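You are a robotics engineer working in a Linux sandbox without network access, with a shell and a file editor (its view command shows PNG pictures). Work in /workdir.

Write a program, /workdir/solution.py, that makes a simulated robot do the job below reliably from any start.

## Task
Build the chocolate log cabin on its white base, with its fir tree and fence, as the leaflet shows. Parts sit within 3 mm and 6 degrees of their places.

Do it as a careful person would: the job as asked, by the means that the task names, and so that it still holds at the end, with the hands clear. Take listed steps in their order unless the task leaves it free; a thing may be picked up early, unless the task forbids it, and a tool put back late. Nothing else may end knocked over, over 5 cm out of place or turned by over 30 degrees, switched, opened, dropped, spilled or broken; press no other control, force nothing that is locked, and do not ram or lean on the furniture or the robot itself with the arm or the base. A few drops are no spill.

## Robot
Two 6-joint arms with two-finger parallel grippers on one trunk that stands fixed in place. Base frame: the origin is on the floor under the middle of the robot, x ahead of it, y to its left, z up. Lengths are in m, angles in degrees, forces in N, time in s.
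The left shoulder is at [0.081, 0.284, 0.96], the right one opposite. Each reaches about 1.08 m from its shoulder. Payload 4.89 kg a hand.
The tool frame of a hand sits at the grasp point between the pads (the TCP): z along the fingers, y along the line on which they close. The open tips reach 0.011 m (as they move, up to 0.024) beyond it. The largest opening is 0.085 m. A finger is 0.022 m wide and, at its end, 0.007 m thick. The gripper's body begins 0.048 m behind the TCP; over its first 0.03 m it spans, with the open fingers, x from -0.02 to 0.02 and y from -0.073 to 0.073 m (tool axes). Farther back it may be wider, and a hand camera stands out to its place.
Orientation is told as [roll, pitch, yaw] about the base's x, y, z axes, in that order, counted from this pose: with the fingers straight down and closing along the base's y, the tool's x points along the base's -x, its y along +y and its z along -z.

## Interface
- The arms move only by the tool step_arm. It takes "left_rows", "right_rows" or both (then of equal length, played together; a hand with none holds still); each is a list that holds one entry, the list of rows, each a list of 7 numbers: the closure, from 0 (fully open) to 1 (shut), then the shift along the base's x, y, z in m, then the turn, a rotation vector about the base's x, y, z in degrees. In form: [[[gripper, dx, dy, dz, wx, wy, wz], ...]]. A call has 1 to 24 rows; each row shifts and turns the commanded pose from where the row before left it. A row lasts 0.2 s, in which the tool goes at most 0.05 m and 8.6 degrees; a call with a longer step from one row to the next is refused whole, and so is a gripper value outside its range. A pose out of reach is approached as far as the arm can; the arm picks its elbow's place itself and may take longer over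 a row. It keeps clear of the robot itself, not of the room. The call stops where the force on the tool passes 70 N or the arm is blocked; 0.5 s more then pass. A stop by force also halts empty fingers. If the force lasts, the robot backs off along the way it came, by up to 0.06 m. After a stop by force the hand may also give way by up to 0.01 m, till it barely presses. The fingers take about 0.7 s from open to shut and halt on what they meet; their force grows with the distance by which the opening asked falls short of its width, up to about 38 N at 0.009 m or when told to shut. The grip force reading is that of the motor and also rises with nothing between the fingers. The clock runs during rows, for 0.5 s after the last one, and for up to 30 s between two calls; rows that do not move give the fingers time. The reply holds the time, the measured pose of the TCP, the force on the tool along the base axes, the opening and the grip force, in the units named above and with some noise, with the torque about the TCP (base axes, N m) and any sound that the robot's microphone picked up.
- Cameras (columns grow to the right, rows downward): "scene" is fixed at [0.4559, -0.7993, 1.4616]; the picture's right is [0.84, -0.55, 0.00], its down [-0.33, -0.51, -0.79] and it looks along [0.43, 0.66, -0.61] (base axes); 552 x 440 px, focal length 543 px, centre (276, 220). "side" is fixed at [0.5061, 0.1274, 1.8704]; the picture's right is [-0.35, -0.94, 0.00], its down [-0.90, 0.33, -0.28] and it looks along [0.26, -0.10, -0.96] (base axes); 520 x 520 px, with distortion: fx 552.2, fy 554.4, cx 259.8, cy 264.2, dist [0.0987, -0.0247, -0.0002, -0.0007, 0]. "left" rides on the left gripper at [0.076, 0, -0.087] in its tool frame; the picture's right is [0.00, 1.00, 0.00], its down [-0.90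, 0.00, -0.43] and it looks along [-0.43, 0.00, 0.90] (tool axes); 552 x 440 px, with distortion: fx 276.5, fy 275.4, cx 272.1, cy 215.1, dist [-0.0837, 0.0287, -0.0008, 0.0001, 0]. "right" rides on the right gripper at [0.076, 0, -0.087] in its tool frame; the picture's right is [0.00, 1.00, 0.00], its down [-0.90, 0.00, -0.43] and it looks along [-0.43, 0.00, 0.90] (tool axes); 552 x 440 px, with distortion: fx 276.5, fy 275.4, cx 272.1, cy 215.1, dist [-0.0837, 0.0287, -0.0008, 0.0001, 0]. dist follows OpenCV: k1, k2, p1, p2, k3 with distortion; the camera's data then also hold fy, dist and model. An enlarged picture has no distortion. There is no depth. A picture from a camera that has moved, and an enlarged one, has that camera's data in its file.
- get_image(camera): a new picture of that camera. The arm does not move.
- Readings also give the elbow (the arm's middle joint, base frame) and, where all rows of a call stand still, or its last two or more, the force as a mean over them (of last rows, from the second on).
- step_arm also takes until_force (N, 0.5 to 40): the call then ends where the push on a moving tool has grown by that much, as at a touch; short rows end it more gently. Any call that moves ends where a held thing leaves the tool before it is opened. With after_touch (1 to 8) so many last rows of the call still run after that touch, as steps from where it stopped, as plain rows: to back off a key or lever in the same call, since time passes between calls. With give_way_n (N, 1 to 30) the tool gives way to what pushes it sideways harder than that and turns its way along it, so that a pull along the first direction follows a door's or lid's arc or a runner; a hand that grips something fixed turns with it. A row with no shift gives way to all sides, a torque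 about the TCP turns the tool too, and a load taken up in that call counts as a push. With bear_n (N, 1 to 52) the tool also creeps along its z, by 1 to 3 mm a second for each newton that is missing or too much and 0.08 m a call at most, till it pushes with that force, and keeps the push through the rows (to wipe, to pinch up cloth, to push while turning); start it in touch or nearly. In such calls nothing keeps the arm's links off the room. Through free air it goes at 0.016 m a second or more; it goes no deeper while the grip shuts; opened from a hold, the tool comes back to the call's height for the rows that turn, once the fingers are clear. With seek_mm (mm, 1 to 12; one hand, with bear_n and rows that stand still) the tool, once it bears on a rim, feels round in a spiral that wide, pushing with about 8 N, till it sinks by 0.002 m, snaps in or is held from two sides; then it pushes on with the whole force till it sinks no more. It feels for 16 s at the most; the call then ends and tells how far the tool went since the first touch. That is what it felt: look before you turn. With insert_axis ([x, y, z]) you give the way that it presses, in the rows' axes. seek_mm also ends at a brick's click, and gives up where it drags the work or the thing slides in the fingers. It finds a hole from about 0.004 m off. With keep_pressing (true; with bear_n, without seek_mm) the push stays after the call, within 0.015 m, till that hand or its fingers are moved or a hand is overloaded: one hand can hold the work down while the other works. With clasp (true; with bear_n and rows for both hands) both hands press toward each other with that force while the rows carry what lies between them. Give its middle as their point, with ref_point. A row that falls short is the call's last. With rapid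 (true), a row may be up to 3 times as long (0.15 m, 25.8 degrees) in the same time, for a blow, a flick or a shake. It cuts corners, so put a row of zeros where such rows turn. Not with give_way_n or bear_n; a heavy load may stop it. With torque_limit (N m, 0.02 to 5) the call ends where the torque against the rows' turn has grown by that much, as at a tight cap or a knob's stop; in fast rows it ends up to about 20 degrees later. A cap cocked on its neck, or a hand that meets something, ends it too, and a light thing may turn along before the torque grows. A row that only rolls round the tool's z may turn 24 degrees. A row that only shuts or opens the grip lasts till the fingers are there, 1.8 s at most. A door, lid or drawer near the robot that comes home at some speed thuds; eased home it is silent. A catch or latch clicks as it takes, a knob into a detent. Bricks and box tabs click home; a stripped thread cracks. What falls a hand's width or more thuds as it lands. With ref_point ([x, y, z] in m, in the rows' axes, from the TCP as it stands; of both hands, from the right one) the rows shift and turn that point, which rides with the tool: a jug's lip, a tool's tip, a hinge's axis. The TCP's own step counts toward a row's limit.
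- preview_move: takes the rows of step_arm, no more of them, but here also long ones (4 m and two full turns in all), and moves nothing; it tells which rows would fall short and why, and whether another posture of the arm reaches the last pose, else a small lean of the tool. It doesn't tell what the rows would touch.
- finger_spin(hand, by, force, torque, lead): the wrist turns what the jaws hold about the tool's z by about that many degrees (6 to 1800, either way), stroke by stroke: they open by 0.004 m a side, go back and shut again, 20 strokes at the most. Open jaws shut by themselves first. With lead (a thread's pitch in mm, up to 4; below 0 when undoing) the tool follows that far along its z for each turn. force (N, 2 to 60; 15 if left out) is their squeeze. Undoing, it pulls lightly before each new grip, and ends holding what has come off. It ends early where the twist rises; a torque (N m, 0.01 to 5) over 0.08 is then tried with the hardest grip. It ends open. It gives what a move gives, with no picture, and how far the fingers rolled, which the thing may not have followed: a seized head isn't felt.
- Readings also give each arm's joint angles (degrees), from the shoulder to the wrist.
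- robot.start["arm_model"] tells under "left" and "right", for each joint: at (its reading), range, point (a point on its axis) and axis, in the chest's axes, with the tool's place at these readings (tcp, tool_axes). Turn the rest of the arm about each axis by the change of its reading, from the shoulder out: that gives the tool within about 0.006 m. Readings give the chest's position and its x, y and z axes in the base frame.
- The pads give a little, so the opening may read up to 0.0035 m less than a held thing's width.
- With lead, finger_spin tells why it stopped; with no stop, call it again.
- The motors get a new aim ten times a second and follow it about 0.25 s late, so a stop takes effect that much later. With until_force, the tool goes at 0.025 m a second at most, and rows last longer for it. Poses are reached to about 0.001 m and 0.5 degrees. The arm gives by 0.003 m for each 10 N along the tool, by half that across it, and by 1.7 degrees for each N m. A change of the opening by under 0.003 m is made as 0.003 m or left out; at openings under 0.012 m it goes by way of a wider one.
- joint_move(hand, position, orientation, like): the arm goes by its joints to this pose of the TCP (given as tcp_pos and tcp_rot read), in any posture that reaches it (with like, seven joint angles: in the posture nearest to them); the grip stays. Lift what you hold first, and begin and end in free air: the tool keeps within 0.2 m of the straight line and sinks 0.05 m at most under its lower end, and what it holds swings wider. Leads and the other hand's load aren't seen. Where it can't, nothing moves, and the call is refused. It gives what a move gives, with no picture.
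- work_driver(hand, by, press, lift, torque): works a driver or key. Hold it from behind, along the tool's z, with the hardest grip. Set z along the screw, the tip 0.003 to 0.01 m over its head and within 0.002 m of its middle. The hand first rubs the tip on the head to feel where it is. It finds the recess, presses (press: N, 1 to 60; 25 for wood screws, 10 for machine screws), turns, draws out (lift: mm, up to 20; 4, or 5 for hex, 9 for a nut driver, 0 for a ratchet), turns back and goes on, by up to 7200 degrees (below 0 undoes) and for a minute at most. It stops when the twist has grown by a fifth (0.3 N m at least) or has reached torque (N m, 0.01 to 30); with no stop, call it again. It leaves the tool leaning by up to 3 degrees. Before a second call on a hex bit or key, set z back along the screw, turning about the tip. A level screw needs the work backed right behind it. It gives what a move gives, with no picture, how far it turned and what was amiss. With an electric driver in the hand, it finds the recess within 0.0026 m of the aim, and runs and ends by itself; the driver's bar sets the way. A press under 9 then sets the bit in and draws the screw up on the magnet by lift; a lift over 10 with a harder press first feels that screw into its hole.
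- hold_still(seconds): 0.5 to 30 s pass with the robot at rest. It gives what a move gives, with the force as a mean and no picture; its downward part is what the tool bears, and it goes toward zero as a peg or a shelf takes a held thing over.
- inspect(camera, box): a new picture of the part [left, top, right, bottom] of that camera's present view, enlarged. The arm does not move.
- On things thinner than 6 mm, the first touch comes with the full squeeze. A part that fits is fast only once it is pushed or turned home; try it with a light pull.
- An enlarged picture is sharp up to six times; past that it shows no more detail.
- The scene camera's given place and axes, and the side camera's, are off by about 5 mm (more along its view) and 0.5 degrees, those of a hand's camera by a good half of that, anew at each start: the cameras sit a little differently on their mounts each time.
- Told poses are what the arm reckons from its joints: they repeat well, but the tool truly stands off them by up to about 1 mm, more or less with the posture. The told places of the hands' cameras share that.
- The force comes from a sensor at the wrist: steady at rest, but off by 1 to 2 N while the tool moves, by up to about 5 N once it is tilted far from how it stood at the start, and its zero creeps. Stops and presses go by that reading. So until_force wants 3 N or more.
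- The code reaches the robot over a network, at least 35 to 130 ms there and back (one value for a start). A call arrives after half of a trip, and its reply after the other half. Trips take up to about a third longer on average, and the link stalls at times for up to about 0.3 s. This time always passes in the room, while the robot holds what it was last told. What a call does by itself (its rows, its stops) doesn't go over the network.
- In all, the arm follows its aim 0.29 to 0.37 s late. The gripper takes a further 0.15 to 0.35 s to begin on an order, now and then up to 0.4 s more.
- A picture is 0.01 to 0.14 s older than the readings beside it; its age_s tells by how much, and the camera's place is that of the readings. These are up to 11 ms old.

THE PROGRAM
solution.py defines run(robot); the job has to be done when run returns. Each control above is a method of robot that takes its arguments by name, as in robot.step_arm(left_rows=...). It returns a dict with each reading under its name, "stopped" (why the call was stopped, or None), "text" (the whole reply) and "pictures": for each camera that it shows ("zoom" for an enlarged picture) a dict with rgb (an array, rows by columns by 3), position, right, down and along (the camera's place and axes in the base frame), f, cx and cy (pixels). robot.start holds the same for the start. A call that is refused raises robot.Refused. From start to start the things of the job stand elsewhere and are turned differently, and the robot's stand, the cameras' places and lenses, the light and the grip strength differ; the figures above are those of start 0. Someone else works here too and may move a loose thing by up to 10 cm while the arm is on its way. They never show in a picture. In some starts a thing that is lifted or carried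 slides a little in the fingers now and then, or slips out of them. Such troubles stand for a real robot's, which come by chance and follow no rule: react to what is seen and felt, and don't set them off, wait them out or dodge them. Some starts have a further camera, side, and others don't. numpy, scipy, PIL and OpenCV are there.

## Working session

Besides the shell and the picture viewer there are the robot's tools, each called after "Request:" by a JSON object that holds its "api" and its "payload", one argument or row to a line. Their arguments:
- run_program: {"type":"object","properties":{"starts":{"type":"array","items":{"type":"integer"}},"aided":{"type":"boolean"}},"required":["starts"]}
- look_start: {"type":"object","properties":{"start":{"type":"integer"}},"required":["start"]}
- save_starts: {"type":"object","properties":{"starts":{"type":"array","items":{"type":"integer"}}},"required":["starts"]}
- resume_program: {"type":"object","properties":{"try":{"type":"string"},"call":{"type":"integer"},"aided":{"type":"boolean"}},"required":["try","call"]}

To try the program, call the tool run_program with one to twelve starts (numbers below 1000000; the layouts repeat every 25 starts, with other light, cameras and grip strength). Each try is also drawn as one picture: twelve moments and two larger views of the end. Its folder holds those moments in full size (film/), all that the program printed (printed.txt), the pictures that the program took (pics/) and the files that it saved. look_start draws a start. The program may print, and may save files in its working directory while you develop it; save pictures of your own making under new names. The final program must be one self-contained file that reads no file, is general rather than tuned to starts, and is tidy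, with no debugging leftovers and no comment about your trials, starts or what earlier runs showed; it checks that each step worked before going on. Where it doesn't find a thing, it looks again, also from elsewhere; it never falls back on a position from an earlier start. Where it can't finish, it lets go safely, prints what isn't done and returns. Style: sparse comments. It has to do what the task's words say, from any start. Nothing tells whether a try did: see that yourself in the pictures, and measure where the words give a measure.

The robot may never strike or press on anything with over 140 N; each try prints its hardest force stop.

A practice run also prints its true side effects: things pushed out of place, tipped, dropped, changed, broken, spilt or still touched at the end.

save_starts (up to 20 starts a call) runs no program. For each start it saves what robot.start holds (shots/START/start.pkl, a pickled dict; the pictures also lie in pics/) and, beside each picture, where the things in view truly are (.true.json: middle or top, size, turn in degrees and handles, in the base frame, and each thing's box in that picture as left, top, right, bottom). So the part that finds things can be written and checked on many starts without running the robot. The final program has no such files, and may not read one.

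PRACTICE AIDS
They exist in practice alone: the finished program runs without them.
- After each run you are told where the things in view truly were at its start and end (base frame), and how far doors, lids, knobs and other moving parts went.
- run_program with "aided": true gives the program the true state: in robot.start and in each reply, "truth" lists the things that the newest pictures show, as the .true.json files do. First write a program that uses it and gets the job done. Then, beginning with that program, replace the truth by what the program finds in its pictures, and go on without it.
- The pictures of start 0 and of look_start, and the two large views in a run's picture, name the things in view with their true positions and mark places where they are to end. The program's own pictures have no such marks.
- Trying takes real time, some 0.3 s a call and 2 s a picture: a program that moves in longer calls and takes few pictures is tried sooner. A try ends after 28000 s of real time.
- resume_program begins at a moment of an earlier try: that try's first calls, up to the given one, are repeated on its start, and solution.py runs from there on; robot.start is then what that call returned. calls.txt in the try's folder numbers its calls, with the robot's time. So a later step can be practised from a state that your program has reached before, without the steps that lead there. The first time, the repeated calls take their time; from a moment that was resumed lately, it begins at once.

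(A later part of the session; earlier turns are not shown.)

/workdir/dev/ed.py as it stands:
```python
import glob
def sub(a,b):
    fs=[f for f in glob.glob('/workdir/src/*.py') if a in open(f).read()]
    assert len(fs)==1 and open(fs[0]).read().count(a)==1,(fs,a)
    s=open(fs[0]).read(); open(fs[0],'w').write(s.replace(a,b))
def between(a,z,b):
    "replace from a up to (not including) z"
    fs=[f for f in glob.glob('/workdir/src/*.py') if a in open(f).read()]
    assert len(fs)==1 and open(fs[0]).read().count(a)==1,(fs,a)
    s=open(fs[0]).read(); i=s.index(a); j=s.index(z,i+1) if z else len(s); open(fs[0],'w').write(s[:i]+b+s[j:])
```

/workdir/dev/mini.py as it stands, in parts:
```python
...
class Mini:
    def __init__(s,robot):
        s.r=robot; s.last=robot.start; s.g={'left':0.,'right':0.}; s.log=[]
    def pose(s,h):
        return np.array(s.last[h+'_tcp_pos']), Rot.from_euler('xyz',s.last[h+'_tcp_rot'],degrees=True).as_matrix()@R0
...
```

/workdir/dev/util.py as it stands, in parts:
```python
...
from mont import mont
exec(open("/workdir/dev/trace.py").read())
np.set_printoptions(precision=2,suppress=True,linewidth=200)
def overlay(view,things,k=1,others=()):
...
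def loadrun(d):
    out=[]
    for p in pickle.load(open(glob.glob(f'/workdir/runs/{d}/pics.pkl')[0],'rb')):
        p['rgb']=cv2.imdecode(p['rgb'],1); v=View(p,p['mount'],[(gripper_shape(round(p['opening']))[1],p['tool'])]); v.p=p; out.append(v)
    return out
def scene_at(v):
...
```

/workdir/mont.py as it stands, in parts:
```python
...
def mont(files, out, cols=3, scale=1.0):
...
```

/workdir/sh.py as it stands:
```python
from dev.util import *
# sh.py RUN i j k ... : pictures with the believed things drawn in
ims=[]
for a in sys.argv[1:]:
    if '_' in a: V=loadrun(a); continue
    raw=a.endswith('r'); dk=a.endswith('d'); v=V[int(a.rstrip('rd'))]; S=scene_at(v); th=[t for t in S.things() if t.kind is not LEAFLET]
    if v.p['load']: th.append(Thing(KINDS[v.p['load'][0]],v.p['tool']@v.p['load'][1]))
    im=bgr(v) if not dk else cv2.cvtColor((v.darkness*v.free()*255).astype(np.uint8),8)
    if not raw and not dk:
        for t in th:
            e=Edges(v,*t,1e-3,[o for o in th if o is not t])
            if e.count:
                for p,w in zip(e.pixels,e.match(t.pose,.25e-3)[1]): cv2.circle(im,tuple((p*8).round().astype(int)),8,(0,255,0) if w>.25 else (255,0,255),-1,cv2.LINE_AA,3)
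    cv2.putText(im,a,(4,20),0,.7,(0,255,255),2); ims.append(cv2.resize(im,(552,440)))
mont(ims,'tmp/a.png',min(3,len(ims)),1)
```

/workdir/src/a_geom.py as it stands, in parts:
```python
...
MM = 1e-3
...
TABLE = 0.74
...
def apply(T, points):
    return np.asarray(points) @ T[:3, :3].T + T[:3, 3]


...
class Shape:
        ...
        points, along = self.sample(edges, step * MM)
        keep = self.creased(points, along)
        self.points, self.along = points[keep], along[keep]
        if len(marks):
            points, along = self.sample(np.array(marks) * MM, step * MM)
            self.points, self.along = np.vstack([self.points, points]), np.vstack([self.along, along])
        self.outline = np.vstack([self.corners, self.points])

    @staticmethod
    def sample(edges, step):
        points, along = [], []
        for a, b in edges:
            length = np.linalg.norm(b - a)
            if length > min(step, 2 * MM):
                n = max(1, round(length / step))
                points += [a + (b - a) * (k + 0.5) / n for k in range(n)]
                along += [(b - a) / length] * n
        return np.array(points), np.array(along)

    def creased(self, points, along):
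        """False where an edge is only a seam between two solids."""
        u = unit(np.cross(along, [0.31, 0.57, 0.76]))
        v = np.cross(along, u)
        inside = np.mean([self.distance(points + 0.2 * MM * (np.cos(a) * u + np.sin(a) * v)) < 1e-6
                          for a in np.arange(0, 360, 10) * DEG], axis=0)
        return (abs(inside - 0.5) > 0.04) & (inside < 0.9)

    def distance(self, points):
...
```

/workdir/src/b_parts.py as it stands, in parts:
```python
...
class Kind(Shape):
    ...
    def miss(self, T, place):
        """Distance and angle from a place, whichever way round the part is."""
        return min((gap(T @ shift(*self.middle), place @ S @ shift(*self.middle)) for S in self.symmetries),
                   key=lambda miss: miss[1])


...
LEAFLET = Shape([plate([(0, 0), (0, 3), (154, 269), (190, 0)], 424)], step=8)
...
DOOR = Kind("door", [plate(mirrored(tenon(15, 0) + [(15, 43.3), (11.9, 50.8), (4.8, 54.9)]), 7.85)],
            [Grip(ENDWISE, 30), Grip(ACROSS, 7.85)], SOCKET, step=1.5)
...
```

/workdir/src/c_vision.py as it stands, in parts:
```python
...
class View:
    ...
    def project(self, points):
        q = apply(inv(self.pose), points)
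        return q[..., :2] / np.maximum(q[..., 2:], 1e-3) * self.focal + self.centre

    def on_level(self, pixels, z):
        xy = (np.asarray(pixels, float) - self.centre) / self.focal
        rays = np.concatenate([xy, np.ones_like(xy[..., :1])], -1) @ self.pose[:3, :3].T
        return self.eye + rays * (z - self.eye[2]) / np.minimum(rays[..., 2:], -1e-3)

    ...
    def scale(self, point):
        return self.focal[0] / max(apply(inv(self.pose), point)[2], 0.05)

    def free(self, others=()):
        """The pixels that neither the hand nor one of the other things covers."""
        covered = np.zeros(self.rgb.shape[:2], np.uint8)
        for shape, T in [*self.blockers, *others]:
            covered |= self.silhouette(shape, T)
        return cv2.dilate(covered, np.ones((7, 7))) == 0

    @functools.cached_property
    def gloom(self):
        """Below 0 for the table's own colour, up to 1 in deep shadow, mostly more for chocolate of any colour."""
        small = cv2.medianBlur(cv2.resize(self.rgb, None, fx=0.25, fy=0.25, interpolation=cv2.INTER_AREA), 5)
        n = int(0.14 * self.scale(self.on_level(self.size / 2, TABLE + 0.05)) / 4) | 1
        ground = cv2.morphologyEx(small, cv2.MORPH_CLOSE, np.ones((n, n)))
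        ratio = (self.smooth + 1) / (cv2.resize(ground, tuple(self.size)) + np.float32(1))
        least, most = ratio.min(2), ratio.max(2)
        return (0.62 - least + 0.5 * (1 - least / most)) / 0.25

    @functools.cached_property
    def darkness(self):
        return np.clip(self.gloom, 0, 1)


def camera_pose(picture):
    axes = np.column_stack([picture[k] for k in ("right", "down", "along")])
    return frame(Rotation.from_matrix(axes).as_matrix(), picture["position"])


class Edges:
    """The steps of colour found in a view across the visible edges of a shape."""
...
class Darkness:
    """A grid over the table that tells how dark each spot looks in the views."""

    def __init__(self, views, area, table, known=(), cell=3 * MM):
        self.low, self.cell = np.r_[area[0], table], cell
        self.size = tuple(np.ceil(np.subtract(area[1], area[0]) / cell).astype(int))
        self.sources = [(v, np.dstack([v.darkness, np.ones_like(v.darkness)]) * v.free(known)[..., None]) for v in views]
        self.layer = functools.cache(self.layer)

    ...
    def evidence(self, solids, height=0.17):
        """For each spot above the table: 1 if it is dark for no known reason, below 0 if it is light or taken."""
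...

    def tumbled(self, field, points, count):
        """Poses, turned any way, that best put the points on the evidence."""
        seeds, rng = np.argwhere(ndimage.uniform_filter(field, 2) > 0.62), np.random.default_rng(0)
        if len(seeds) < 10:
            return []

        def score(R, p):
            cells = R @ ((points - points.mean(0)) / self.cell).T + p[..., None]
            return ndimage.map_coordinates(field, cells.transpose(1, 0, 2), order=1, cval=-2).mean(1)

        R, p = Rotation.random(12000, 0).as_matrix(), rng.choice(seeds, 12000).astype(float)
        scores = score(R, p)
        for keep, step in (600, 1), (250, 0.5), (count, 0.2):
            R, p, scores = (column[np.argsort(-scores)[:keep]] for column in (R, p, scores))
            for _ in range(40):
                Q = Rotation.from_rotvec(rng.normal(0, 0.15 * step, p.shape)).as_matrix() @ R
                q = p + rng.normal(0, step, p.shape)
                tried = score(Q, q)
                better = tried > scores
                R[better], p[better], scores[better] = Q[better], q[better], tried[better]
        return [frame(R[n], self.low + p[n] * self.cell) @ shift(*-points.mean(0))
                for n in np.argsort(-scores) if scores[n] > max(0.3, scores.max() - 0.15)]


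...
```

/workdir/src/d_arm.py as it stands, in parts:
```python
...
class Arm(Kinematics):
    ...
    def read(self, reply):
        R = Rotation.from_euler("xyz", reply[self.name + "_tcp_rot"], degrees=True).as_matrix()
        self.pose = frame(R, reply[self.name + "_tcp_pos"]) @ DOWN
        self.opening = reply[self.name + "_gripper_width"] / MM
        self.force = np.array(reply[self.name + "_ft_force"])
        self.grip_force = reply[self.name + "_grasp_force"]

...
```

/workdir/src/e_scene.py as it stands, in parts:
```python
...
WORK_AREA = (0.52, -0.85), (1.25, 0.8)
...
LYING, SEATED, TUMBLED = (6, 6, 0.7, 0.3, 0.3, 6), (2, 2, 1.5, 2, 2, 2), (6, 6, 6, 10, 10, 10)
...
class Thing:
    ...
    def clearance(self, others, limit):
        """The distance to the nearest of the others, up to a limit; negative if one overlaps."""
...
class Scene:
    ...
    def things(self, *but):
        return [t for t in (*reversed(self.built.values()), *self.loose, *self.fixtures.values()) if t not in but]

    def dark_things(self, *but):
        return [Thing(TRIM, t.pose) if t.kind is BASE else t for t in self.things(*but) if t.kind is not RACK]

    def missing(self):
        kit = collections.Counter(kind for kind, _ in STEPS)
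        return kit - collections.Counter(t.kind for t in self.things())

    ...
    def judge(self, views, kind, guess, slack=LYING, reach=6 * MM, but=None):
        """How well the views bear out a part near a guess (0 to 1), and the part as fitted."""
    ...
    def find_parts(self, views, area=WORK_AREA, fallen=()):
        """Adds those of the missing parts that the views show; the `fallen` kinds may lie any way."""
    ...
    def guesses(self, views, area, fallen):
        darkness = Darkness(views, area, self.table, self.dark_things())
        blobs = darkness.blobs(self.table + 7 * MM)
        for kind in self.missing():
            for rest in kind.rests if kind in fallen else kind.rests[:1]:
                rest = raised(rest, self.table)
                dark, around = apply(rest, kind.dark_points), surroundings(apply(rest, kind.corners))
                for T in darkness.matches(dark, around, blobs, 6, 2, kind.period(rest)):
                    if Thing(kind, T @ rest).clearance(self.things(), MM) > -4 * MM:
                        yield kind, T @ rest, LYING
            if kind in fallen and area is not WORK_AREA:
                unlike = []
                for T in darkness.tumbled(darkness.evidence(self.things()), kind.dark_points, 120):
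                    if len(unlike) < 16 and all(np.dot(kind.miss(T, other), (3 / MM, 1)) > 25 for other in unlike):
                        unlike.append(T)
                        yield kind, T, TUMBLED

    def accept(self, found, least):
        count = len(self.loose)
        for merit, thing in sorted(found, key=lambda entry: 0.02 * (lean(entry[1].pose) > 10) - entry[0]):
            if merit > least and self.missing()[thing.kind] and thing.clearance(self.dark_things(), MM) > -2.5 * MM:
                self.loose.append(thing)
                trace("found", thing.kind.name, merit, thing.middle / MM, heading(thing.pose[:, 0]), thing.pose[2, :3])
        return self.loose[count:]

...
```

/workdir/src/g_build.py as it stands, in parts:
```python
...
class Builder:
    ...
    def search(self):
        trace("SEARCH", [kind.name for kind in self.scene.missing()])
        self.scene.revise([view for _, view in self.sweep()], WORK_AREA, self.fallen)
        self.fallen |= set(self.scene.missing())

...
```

View /workdir/tmp/a.png

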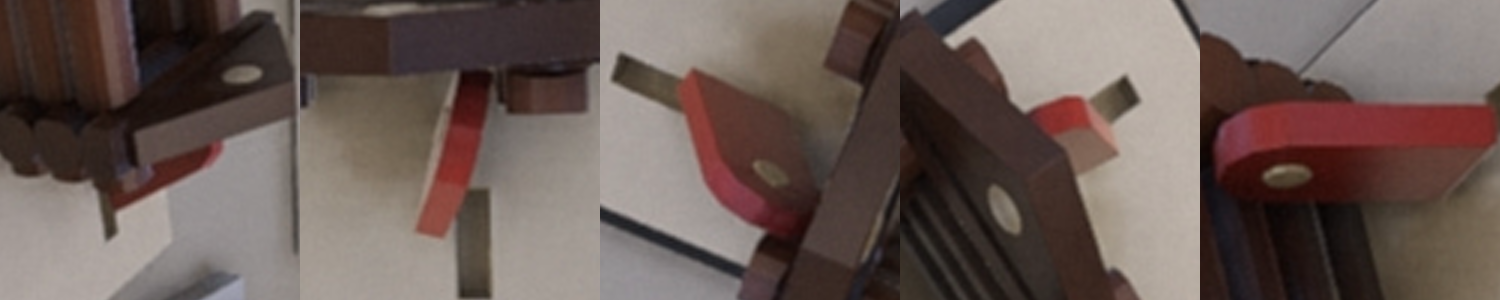

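```bash
cd /workdir && cat > tmp/e1.py <<'E'
import sys; sys.path.insert(0,'/workdir/dev')
from ed import *
between('''    @functools.cached_property
    def gloom(self):''','''def camera_pose''','''    @functools.cached_property
    def relative(self):
        """The colours as shares of those of the ground nearby."""
        small = cv2.medianBlur(cv2.resize(self.rgb, None, fx=0.25, fy=0.25, interpolation=cv2.INTER_AREA), 5)
        n = int(0.14 * self.scale(self.on_level(self.size / 2, TABLE + 0.05)) / 4) | 1
        ground = cv2.morphologyEx(small, cv2.MORPH_CLOSE, np.ones((n, n)))
        return (self.smooth + 1) / (cv2.resize(ground, tuple(self.size)) + np.float32(1))

    @functools.cached_property
    def gloom(self):
        """Below 0 for the table's own colour, up to 1 in deep shadow, mostly more for chocolate of any colour."""
        least, most = self.relative.min(2), self.relative.max(2)
        return (0.62 - least + 0.5 * (1 - least / most)) / 0.25

    def darkness(self, tinted=False):
        """From 0 to 1; with `tinted`, darkness that is neither reddish nor greenish counts for less."""
        red, green, _ = np.moveaxis(self.relative, 2, 0)
        return np.clip(self.gloom, 0, 1) * (np.clip(0.4 + 6 * abs(red - green) / (red + green), 0, 1) if tinted else 1)


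''')
sub("def __init__(self, views, area, table, known=(), cell=3 * MM):","def __init__(self, views, area, table, known=(), tinted=False, cell=3 * MM):")
sub("self.sources = [(v, np.dstack([v.darkness, np.ones_like(v.darkness)]) * v.free(known)[..., None]) for v in views]",
    "self.sources = [(v, np.dstack([v.darkness(tinted), np.ones_like(v.gloom)]) * v.free(known)[..., None]) for v in views]")
between('''    def tumbled(self, field, points, count):''','''        def score(R, p):''','''    @staticmethod
    def clumps(field, count):
        """The cells of the largest clumps of evidence."""
        labels = ndimage.label(ndimage.uniform_filter(field, 2) > 0.62, np.ones((3, 3, 3)))[0]
        sizes = np.bincount(labels.ravel())[1:]
        return [np.argwhere(labels == n + 1) for n in np.argsort(-sizes)[:count] if sizes[n] >= 10]

    def tumbled(self, field, seeds, points, count):
        """Poses near the seeds, turned any way, that best put the points on the evidence."""
        rng = np.random.default_rng(0)

''')
between('''            if kind in fallen and area is not WORK_AREA:''','''    def accept(self''','''        if area is not WORK_AREA and any(kind in fallen for kind in self.missing()):
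            tinted = Darkness(views, area, self.table, self.dark_things(), tinted=True)
            field = tinted.evidence(self.things())
            for kind, seeds in itertools.product([kind for kind in self.missing() if kind in fallen], tinted.clumps(field, 3)):
                unlike = []
                for T in tinted.tumbled(field, seeds, kind.dark_points, 120):
                    if len(unlike) < 14 and all(np.dot(kind.miss(T, other), (3 / MM, 1)) > 25 for other in unlike):
                        unlike.append(T)
                        yield kind, T, TUMBLED

''')
E
python tmp/e1.py; sed -i 's/v.darkness\*v.free()/v.darkness(True)*v.free()/' sh.py; cat > t39.py <<'E'
from dev.util import *
import time,re
# every review after a slip: what is found now, against the truth
import builtins
def trace(*a): pass
import dev.util; dev.util.trace=trace
for r in sys.argv[1:]:
    V=loadrun(r); lines=open(f'runs/{r}/trace.txt').read().split('\n')
    for l in lines:
        if 'SLIPPED' not in l: continue
        i=int(re.search(r' p(\d+)\]',l)[1]); spot=np.array(l.split('[')[2].split(']')[0].split(),float)[:2]*MM
        if i+5>=len(V): continue
        views=V[i+1:i+6]; S=scene_at(views[-1]); miss=set(S.missing()); n=len(S.loose); t=time.time()
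        S.find_parts(views,(spot-.18,spot+.18),miss)
        out=[]
        for p in S.loose[n:]:
            c=apply(p.pose,p.kind.corners); m=(c.min(0)+c.max(0))/2
            tr=[x for v in views for x in (v.p['truth'] or []) if 'centre' in x]
            e=min(np.linalg.norm(x['centre']-m) for x in tr) if tr else -1
            out.append(f"{p.kind.name} {S.judge(views,*p,but=p)[0]:.2f} {(m/MM).round()} up{p.pose[2,:3]} err{e/MM:.0f}")
        print(r,i,[k.name for k in miss],out,f'{time.time()-t:.0f}s',flush=True)
E
export OMP_NUM_THREADS=1; python t39.py 015_start6 015_start3 014_start17 014_start2 > tmp/o1 2>&1 & OMP_NUM_THREADS=1 python t39.py 015_start10 015_start11 014_start1 > tmp/o2 2>&1; wait; cat tmp/o1 tmp/o2 | sed -E 's/  +/ /g; s/\[ /[/g' | cut -c1-150
```

```text
015_start6 93 ['long log'] ['long log 0.67 [663. 67. 749.] up[-0.01 -0.03 1. ] err1'] 8s
015_start6 118 ['gable'] ['gable 0.62 [921. 402. 748.] up[0. 1. -0.09] err15'] 2s
015_start6 139 ['door'] ['door 0.52 [855. -119. 795.] up[-0.51 0. 0.86] err2'] 2s
015_start3 83 ['long log'] ['long log 0.65 [691. 227. 749.] up[0. 0.92 -0.39] err0'] 5s
015_start3 116 ['door'] ['door 0.77 [921. -132. 751.] up[-0.3 -0.95 -0.1 ] err3'] 5s
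015_start3 144 ['roof'] ['roof 0.61 [810. -196. 779.] up[0. 0.22 0.97] err8'] 10s
015_start3 172 ['upper tree half'] [] 0s
015_start3 215 ['fence'] ['fence 0.79 [826. -336. 744.] up[0. -1. 0.03] err270'] 3s
014_start17 163 ['door'] [] 3s
014_start2 100 ['gable'] ['gable 0.73 [872. 396. 749.] up[0. 1. -0.09] err1'] 2s
015_start10 83 ['long log'] ['long log 0.68 [804. 111. 749.] up[-0.01 -0.02 -1. ] err1'] 8s
015_start10 114 ['door'] [] 3s
015_start10 145 ['roof'] ['roof 0.54 [798. -161. 778.] up[-0. -0.22 0.97] err8'] 10s
015_start10 173 ['upper tree half'] ['upper tree half 0.65 [952. -261. 753.] up[-0.31 -0.95 -0.11] err238'] 2s
015_start11 86 ['long log'] [] 1s
015_start11 105 ['door'] ['door 0.80 [862. -280. 744.] up[-0. 1. 0.] err2'] 6s
015_start11 138 ['roof'] ['roof 0.66 [716. -290. 779.] up[-0. 0.22 0.97] err8'] 12s
015_start11 166 ['upper tree half'] ['upper tree half 0.75 [948. -247. 744.] up[0. 1. -0.] err184'] 3s
015_start11 197 ['fence'] ['fence 0.67 [871. -392. 775.] up[-0. 0.01 1. ] err242'] 2s
014_start1 31 ['long log'] [] 8s
014_start1 38 ['long log'] ['long log 0.72 [734. 154. 748.] up[0. 0. 1.] err2'] 7s
014_start1 153 ['roof'] [] 1s
```

```bash
cd /workdir && cat > t38.py <<'E'
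from dev.util import *
import time
V=loadrun('014_start17'); views=V[164:169]; S=scene_at(V[168]); print([k.name for k in S.missing()])
spot=np.array([.932,-.386]); area=(spot-.18,spot+.18); tr=np.array([.991,-.331,.753])
G=[g for g in S.guesses(views,area,{DOOR})]
R=[S.judge(views,*g) for g in G]
for (m,p),g in sorted(zip(R,G),key=lambda e:-e[0][0])[:3]: print(round(m,2),p.middle/MM,p.pose[2,:3],round(p.clearance(S.dark_things(),.005)/MM,1))
p=max(R,key=lambda e:e[0])[1]; ims=[]
for k in (0,1):
  for v in views:
    q=(v.project(tr)*3).astype(int); im=overlay(v,[p,S.fixtures[LEAFLET]],3) if k==0 else cv2.resize(cv2.cvtColor((v.darkness(True)*v.free(S.dark_things())*255).astype(np.uint8),8),None,fx=3,fy=3); im=cv2.copyMakeBorder(im,200,200,200,200,0)
    ims.append(im[q[1]+70:q[1]+330,q[0]+70:q[0]+330])
mont(ims,'tmp/a.png',5,1)
E
python t38.py
```

```text
['door']
0.48 [ 808.93 -371.43  756.35] [ 1. -0. -0.] -3.9
0.44 [ 811.23 -382.11  745.32] [0. 1. 0.] -0.3
0.44 [ 804.46 -369.24  756.42] [ 1. -0.  0.] -2.5
```

View /workdir/tmp/a.png

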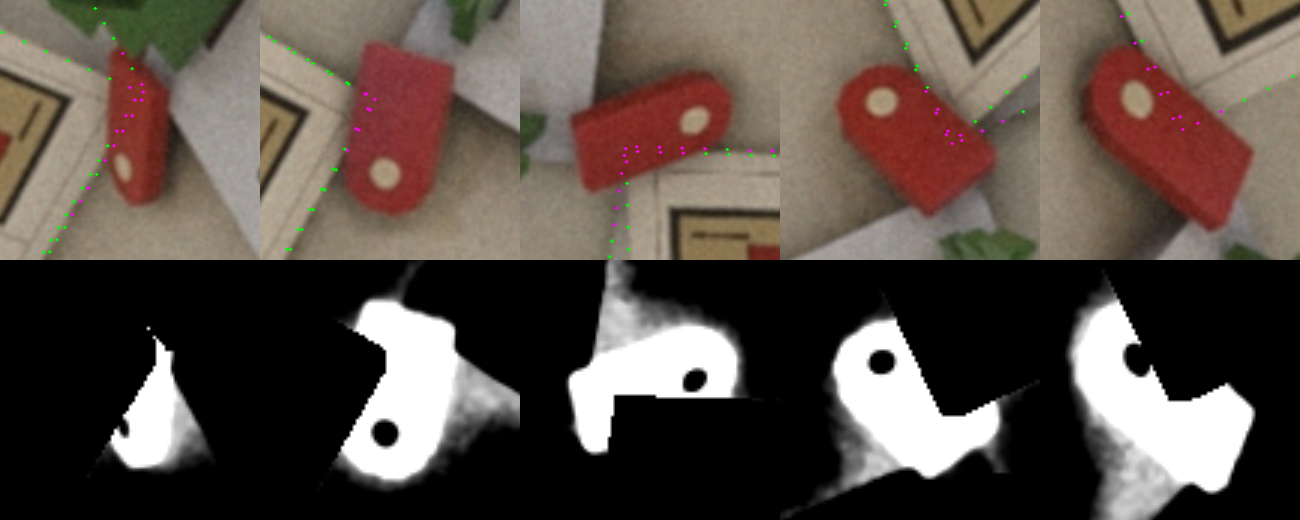

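```bash
cd /workdir && ls && wc -l src/*.py && cat src/a_geom.py src/b_parts.py
```

```text
build.sh
dev
ev.sh
fin.py
mont.py
pics
runs
sh.py
shots
solution.py
src
start0
t1.py
t10.py
t11.py
t12.py
t13.py
t14.py
t15.py
t16.py
t17.py
t18.py
t19.py
t2.py
t20.py
t21.py
t22.py
t23.py
t24.py
t25.py
t26.py
t27.py
t3.py
t30.py
t31.py
t32.py
t33.py
t34.py
t35.py
t36.py
t37.py
t38.py
t39.py
t4.py
t5.py
t6.py
t7.py
t8.py
t9.py
tab.py
tmp
tr.sh
   189 src/a_geom.py
   165 src/b_parts.py
   295 src/c_vision.py
   272 src/d_arm.py
   283 src/e_scene.py
   392 src/f_plan.py
   448 src/g_build.py
  2044 total
"""Builds the chocolate log cabin with its fir tree and fence."""
import collections
import contextlib
import dataclasses
import functools
import itertools

import cv2
import numpy as np
from scipy import ndimage
from scipy.optimize import least_squares
from scipy.spatial import ConvexHull
from scipy.spatial.transform import Rotation

MM = 1e-3
DEG = np.pi / 180
HANDS = ("left", "right")
UP = np.array([0.0, 0.0, 1.0])
UNITS = np.repeat([MM, DEG], 3)
TABLE = 0.74


# ---------------------------------------------------------------- poses (4 x 4)

def shift(x=0.0, y=0.0, z=0.0):
    T = np.eye(4)
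    T[:3, 3] = x, y, z
    return T


def turn(axis, degrees):
    i, j = {"x": (1, 2), "y": (2, 0), "z": (0, 1)}[axis]
    c, s = np.cos(degrees * DEG), np.sin(degrees * DEG)
    T = np.eye(4)
    T[i, i], T[i, j], T[j, i], T[j, j] = c, -s, s, c
    return T


def frame(R, p):
    T = np.eye(4)
    T[:3, :3], T[:3, 3] = R, p
    return T


def inv(T):
    return frame(T[:3, :3].T, -T[:3, :3].T @ T[:3, 3])


def apply(T, points):
    return np.asarray(points) @ T[:3, :3].T + T[:3, 3]


def motion(v):
    return frame(Rotation.from_rotvec(v[3:]).as_matrix(), v[:3])


def twist(T):
    return np.r_[T[:3, 3], Rotation.from_matrix(T[:3, :3]).as_rotvec()]


def gap(A, B):
    """Distance and angle (degrees) between two poses."""
    v = twist(inv(A) @ B)
    return np.linalg.norm(v[:3]), np.linalg.norm(v[3:]) / DEG


def raised(T, height):
    return shift(z=height) @ T


def swivel(T, point, degrees):
    """The pose turned about the vertical through a point."""
    return shift(*point) @ turn("z", degrees) @ shift(*-point) @ T


def heading(v):
    return np.arctan2(v[1], v[0]) / DEG


def lean(T):
    return np.arccos(np.clip(abs(T[2, 2]), 0, 1)) / DEG


def wrap(degrees, period=360):
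    return (degrees + period / 2) % period - period / 2


def unit(v):
    return v / np.maximum(np.linalg.norm(v, axis=-1, keepdims=True), 1e-12)


DOWN = turn("y", 180)


# ---------------------------------------------------------------- shapes

class Shape:
    """A union of convex solids (given in mm) with sample points along its edges."""

    def __init__(self, solids, marks=(), step=2.5):
        self.solids = [np.array(s, float) * MM for s in solids]
        self.corners = np.vstack(self.solids)
        self.low, self.high = self.corners.min(0), self.corners.max(0)
        self.middle = (self.low + self.high) / 2
        self.radius = np.linalg.norm(self.corners - self.middle, axis=1).max()
        hulls = [ConvexHull(s) for s in self.solids]
        faces = [np.unique(h.equations.round(7), axis=0) for h in hulls]
        most = max(len(f) for f in faces)
        self.planes = np.array([np.resize(f, (most, 4)) for f in faces], np.float32)
        edges = []
        for h in hulls:
            for i, around in enumerate(h.neighbors):
                for k, j in enumerate(around):
                    if i < j and h.equations[i, :3] @ h.equations[j, :3] < 0.97:
                        edges.append(h.points[np.delete(h.simplices[i], k)])
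        points, along = self.sample(edges, step * MM)
        keep = self.creased(points, along)
        self.points, self.along = points[keep], along[keep]
        if len(marks):
            points, along = self.sample(np.array(marks) * MM, step * MM)
            self.points, self.along = np.vstack([self.points, points]), np.vstack([self.along, along])
        self.outline = np.vstack([self.corners, self.points])

    @staticmethod
    def sample(edges, step):
        points, along = [], []
        for a, b in edges:
            length = np.linalg.norm(b - a)
            if length > min(step, 2 * MM):
                n = max(1, round(length / step))
                points += [a + (b - a) * (k + 0.5) / n for k in range(n)]
                along += [(b - a) / length] * n
        return np.array(points), np.array(along)

    def creased(self, points, along):
        """False where an edge is only a seam between two solids."""
        u = unit(np.cross(along, [0.31, 0.57, 0.76]))
        v = np.cross(along, u)
        inside = np.mean([self.distance(points + 0.2 * MM * (np.cos(a) * u + np.sin(a) * v)) < 1e-6
                          for a in np.arange(0, 360, 10) * DEG], axis=0)
        return (abs(inside - 0.5) > 0.04) & (inside < 0.9)

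    def distance(self, points):
        """A lower bound of the distance to the shape, negative inside."""
        d = self.planes[..., :3] @ np.asarray(points, np.float32).T + self.planes[..., 3:]
        return d.max(1).min(0)

    def nearest(self, points, limit):
        near = ((points > self.low - limit) & (points < self.high + limit)).all(1)
        return min(limit, self.distance(points[near]).min()) if near.any() else limit

    def hides(self, eye, points, grow=-0.05 * MM):
        normals, offsets = self.planes[..., :3], self.planes[..., 3:] - np.float32(grow)
        here = normals @ points.T.astype(np.float32) + offsets
        there = normals @ eye[:, None].astype(np.float32) + offsets
        t = here / np.where(here == there, np.float32(1e-12), here - there)
        enter = np.where(here > 0, np.where(there > 0, 2, t), 0).max(1)
        leave = np.where(there > 0, t, 1).min(1)
        return (enter < leave).any(0)


def box(x, y, z):
    return list(itertools.product(x, y, z))


def span(middle, width):
    return middle - width / 2, middle + width / 2


def plate(outline, thickness):
    return [(x, y, z) for x, z in outline for y in span(0, thickness)]


def bar(section, ends):
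    return [(x, y, z) for y, z in section for x in ends]


def mirrored(half):
    return list(half) + [(-a, b) for a, b in half]


def loop(points):
    return list(zip(points, points[1:] + points[:1]))


def rim(x, y, z):
    return loop([(x[0], y[0], z), (x[1], y[0], z), (x[1], y[1], z), (x[0], y[1], z)])


# ---------------------------------------------------------------- the kit (mm)

SLAB, SILL, COURSE, SOCKET, TRUNK, RACK_TOP, RACK_FLOOR = 25.0, 29.7, 9.0, 7.0, 13.5, 18.0, 6.0
CABIN, HALF_LONG, HALF_SHORT, PEG = (-32.0, 16.0), 45.0, 32.0, 36.0
LOG_SIDE = [(8.9, 3.1), (7.6, 6.4), (3.5, 8.9)]


def at(x=0.0, y=0.0, z=0.0, yaw=0.0):
    return shift(x * MM, y * MM, z * MM) @ turn("z", yaw)


def notched(notch, section):
    end = notch + 19.3
    stretches = (-end, -notch - 10), (10 - notch, notch - 10), (notch + 10, end)
    return ([bar(section, ends) for ends in stretches]
            + [box(span(x, 20), span(0, 17.8), span(0, 9)) for x in (-notch, notch)])


def log_solids(notch):
    return notched(notch, mirrored(LOG_SIDE + [(y, -z) for y, z in LOG_SIDE]))


def gable_solids():
    beam = notched(HALF_SHORT, mirrored([(8.5, 4.5)] + [(y, -z) for y, z in LOG_SIDE]))
    return beam + [plate(mirrored([(46.1, 4.5), (46.1, 8.9), (0, 37)]), 11.85)]


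def roof_solids():
    ends = span(0, 132)
    slopes = [bar([(y, 0), (y, 5.9), (0, 41.7), (0, 35.5)], ends) for y in (-57.9, 57.9)]
    ridge = bar(mirrored([(8, 36), (8, 50.7), (5.2, 53.5)]), ends)
    peg = box(span(PEG, 11), span(0, 11), (52, 62.6)) + box(span(PEG, 8.1), span(0, 8.1), [64.6])
    return slopes + [ridge, peg]


def tenon(half, foot):
    return [(half - 1.2, foot), (half, foot + 1.2)]


def fence_solids():
    post = mirrored(tenon(4.9, 0) + [(4.9, 37.4)])
    return ([plate([(x + middle, z) for x, z in post], 7.85) for middle in (-24, 24)]
            + [box(span(0, 71.4), span(0, 5.7), z) for z in ((13.8, 20.3), (26.7, 33.3))])


def tree_solids(slot_on_top):
    tiers = [[(4.5, 0), (30, 0), (15, 22), (4.5, 22)], [(4.5, 22), (24, 22), (10, 42), (4.5, 42)],
             [(4.5, 42), (17, 42), (5.8, 62), (4.5, 59 if slot_on_top else 62)]]
    outlines = [[(side * x, z) for x, z in tier] for tier in tiers for side in (-1, 1)]
    if slot_on_top:
        outlines += [mirrored([(4.5, 0), (4.5, 31)]), mirrored(tenon(15, -TRUNK) + [(15, 0)])]
    else:
        outlines += [mirrored([(4.5, 31), (4.5, 62)]), mirrored([(5.8, 62), (0, 76)])]
    return [plate(outline, 7.85) for outline in outlines]


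def sill_solids():
    return [apply(at(CABIN[0] + x, CABIN[1], SILL, 90), np.array(solid) * MM) / MM
            for x in (-HALF_LONG, HALF_LONG) for solid in log_solids(HALF_SHORT)]


def base_shape():
    solids = [box(span(0, 259.7), span(0, 179.6), (0, 8.4)), box(span(0, 232), span(0, 152), (1, SLAB))]
    sockets = (-32, -31, 31.4), (76, 34, 31.4), (42, -52, 11.4), (90, -52, 11.4)
    return Shape(solids + sill_solids(), [e for x, y, n in sockets for e in rim(span(x, n), span(y, 9.4), SLAB)])


def trim_shape():
    """The dark pieces of the base."""
    return Shape([box(span(x, 14), span(0, 180), (0, 8.4)) for x in (-123, 123)]
                 + [box(span(0, 260), span(y, 14), (0, 8.4)) for y in (-83, 83)] + sill_solids(), step=50)


def rack_shape():
    slots = (0, 0, 33), (95, 0, 61), (10, 51.2, 33), (105, 51.2, 63)
    marks = [e for x, y, n in slots for e in rim(span(x, n), span(y, 10.2), RACK_TOP)]
    return Shape([box((-32.4, 155), (-19, 70), (0, RACK_TOP))], marks)


class Kind(Shape):
    """A kind of part. Each of the `grips` gives axes along whose y it can be pinched, and its width there;
    `entry` is the height over its seat at which it meets its neighbours; from `glide` it slides home by itself."""

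    def __init__(self, name, solids, grips, entry, glide=0, turns=2, reversible=False, white_ridge=0, **options):
        super().__init__(solids, **options)
        self.name, self.grips, self.entry, self.glide = name, grips, entry * MM, glide * MM
        self.symmetries = [turn("x", over) @ turn("z", 360 * k / turns)
                           for over in (0, 180)[:1 + reversible] for k in range(turns)]
        cloud = np.array(box(*np.linspace(self.low, self.high, 30).T))
        cloud = cloud[self.distance(cloud) < 0.01 * MM]
        self.centre = cloud.mean(0)
        dark = cloud[(self.distance(cloud) < -MM) & (abs(cloud[:, 1]) >= white_ridge * MM)]
        dark = np.random.default_rng(0).permutation(dark)[:60]
        self.dark_points = dark[np.argsort(np.linalg.norm(dark - self.centre, axis=1))]
        self.outline = np.vstack([self.outline, [solid.mean(0) for solid in self.solids]])

    def rests(self):
        """The distinct ways to lie steadily on the level z = 0, the upright one first."""
        rests = []
        for plane in sorted(ConvexHull(self.corners).equations, key=lambda plane: plane[2]):
            if any(T[2, :3] @ S[:3, :3] @ plane[:3] < -0.999 for T in rests for S in self.symmetries):
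                continue
            T = frame(Rotation.align_vectors([-UP], [plane[:3]])[0].as_matrix(), -plane[3] * UP)
            corners, centre = apply(T, self.corners), apply(T, self.centre)
            foot = ConvexHull(corners[corners[:, 2] < 0.05 * MM, :2])
            if -(foot.equations @ [*centre[:2], 1]).max() > 0.1 * centre[2]:
                rests.append(T)
        return rests

    def period(self, T):
        """The least turn about the vertical that leaves the part looking the same."""
        return 360 / sum(T[2, :3] @ S[:3, :3] @ T[2, :3] > 0.999 for S in self.symmetries)

    def doubles(self, T):
        """The poses that are hard to tell from this one at a distance."""
        if self is ROOF:
            return [T @ turn("z", 180)]
        if self is CHIMNEY:
            return [T @ turn("x", 90), T @ turn("y", 90)]
        return [T @ turn("x", roll) for roll in range(30, 180, 30) if self.grips is LOG_GRIPS]

    def miss(self, T, place):
        """Distance and angle from a place, whichever way round the part is."""
        return min((gap(T @ shift(*self.middle), place @ S @ shift(*self.middle)) for S in self.symmetries),
                   key=lambda miss: miss[1])


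ACROSS, ENDWISE, UPRIGHT = np.eye(4), turn("z", 90), turn("x", 90)
Grip = collections.namedtuple("Grip", "axes width on_corners", defaults=[False])
LOG_GRIPS = [Grip(turn("x", roll), 18.8 if roll % 90 else 17.8) for roll in (0, 21.5, 58.6, 90, -58.6, -21.5)]
ROOF_GRIPS = [Grip(ACROSS, 16)] + [Grip(at(z=6.3) @ turn("x", roll), 5.2) for roll in (-58.4, 58.4)]
TREE_GRIPS = [Grip(ACROSS, 7.85), Grip(ENDWISE, 48, True), Grip(ENDWISE, 34, True)]
FENCE_GRIPS = [Grip(ACROSS, 5.7), Grip(ENDWISE, 71.4), Grip(at(z=4.85) @ UPRIGHT, 19.5)]

BASE, TRIM, RACK = base_shape(), trim_shape(), rack_shape()
LEAFLET = Shape([plate([(0, 0), (0, 3), (154, 269), (190, 0)], 424)], step=8)
LONG_LOG = Kind("long log", log_solids(HALF_LONG), LOG_GRIPS, 9, reversible=True)
SHORT_LOG = Kind("short log", log_solids(HALF_SHORT), LOG_GRIPS, 9, reversible=True)
GABLE = Kind("gable", gable_solids(), [Grip(ACROSS, 17.8), Grip(ACROSS, 11.85), Grip(UPRIGHT, 45.9, True)], 9)
DOOR = Kind("door", [plate(mirrored(tenon(15, 0) + [(15, 43.3), (11.9, 50.8), (4.8, 54.9)]), 7.85)],
            [Grip(ENDWISE, 30), Grip(ACROSS, 7.85)], SOCKET, step=1.5)
ROOF = Kind("roof", roof_solids(), ROOF_GRIPS, 5, turns=1, white_ridge=14)
CHIMNEY = Kind("chimney", [box(span(0, 21), span(0, 21), span(0, 26))], [Grip(ACROSS, 21), Grip(ENDWISE, 21)], 11.5,
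               turns=4, reversible=True, marks=[e for z in (-13, 13) for e in rim((-7, 7), (-7, 7), z)], step=1.5)
LOWER_TREE = Kind("lower tree half", tree_solids(True), TREE_GRIPS + [Grip(ENDWISE, 30)], SOCKET, step=2)
UPPER_TREE = Kind("upper tree half", tree_solids(False), TREE_GRIPS, 62, glide=16, step=2)
FENCE = Kind("fence", fence_solids(), FENCE_GRIPS, SOCKET, step=2)
IN_RACK = {DOOR: at(0, 0, RACK_FLOOR), FENCE: at(95, 0, RACK_FLOOR),
           LOWER_TREE: at(10, 51.2, RACK_FLOOR + TRUNK), UPPER_TREE: at(105, 51.2, RACK_FLOOR)}


def leaflet_steps():
    """Each part in the leaflet's order, with its pose on the base."""
    steps = []
    for course, kind in enumerate([LONG_LOG, SHORT_LOG] * 2 + [LONG_LOG, GABLE], 1):
        for side in (-1, 1):
            place = at(0, side * HALF_SHORT) if kind is LONG_LOG else at(side * HALF_LONG, yaw=90)
            steps.append((kind, at(*CABIN, SILL + course * COURSE) @ place))
    roof, tree = at(*CABIN, SILL + 6 * COURSE + 0.8), at(76, 34, SLAB - SOCKET + TRUNK)
    return steps + [(DOOR, at(-32, -31, SLAB - SOCKET)), (ROOF, roof), (CHIMNEY, roof @ at(PEG, 0, 66.5)),
                    (LOWER_TREE, tree), (UPPER_TREE, tree @ turn("z", 90)), (FENCE, at(66, -52, SLAB - SOCKET))]


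STEPS = leaflet_steps()
```

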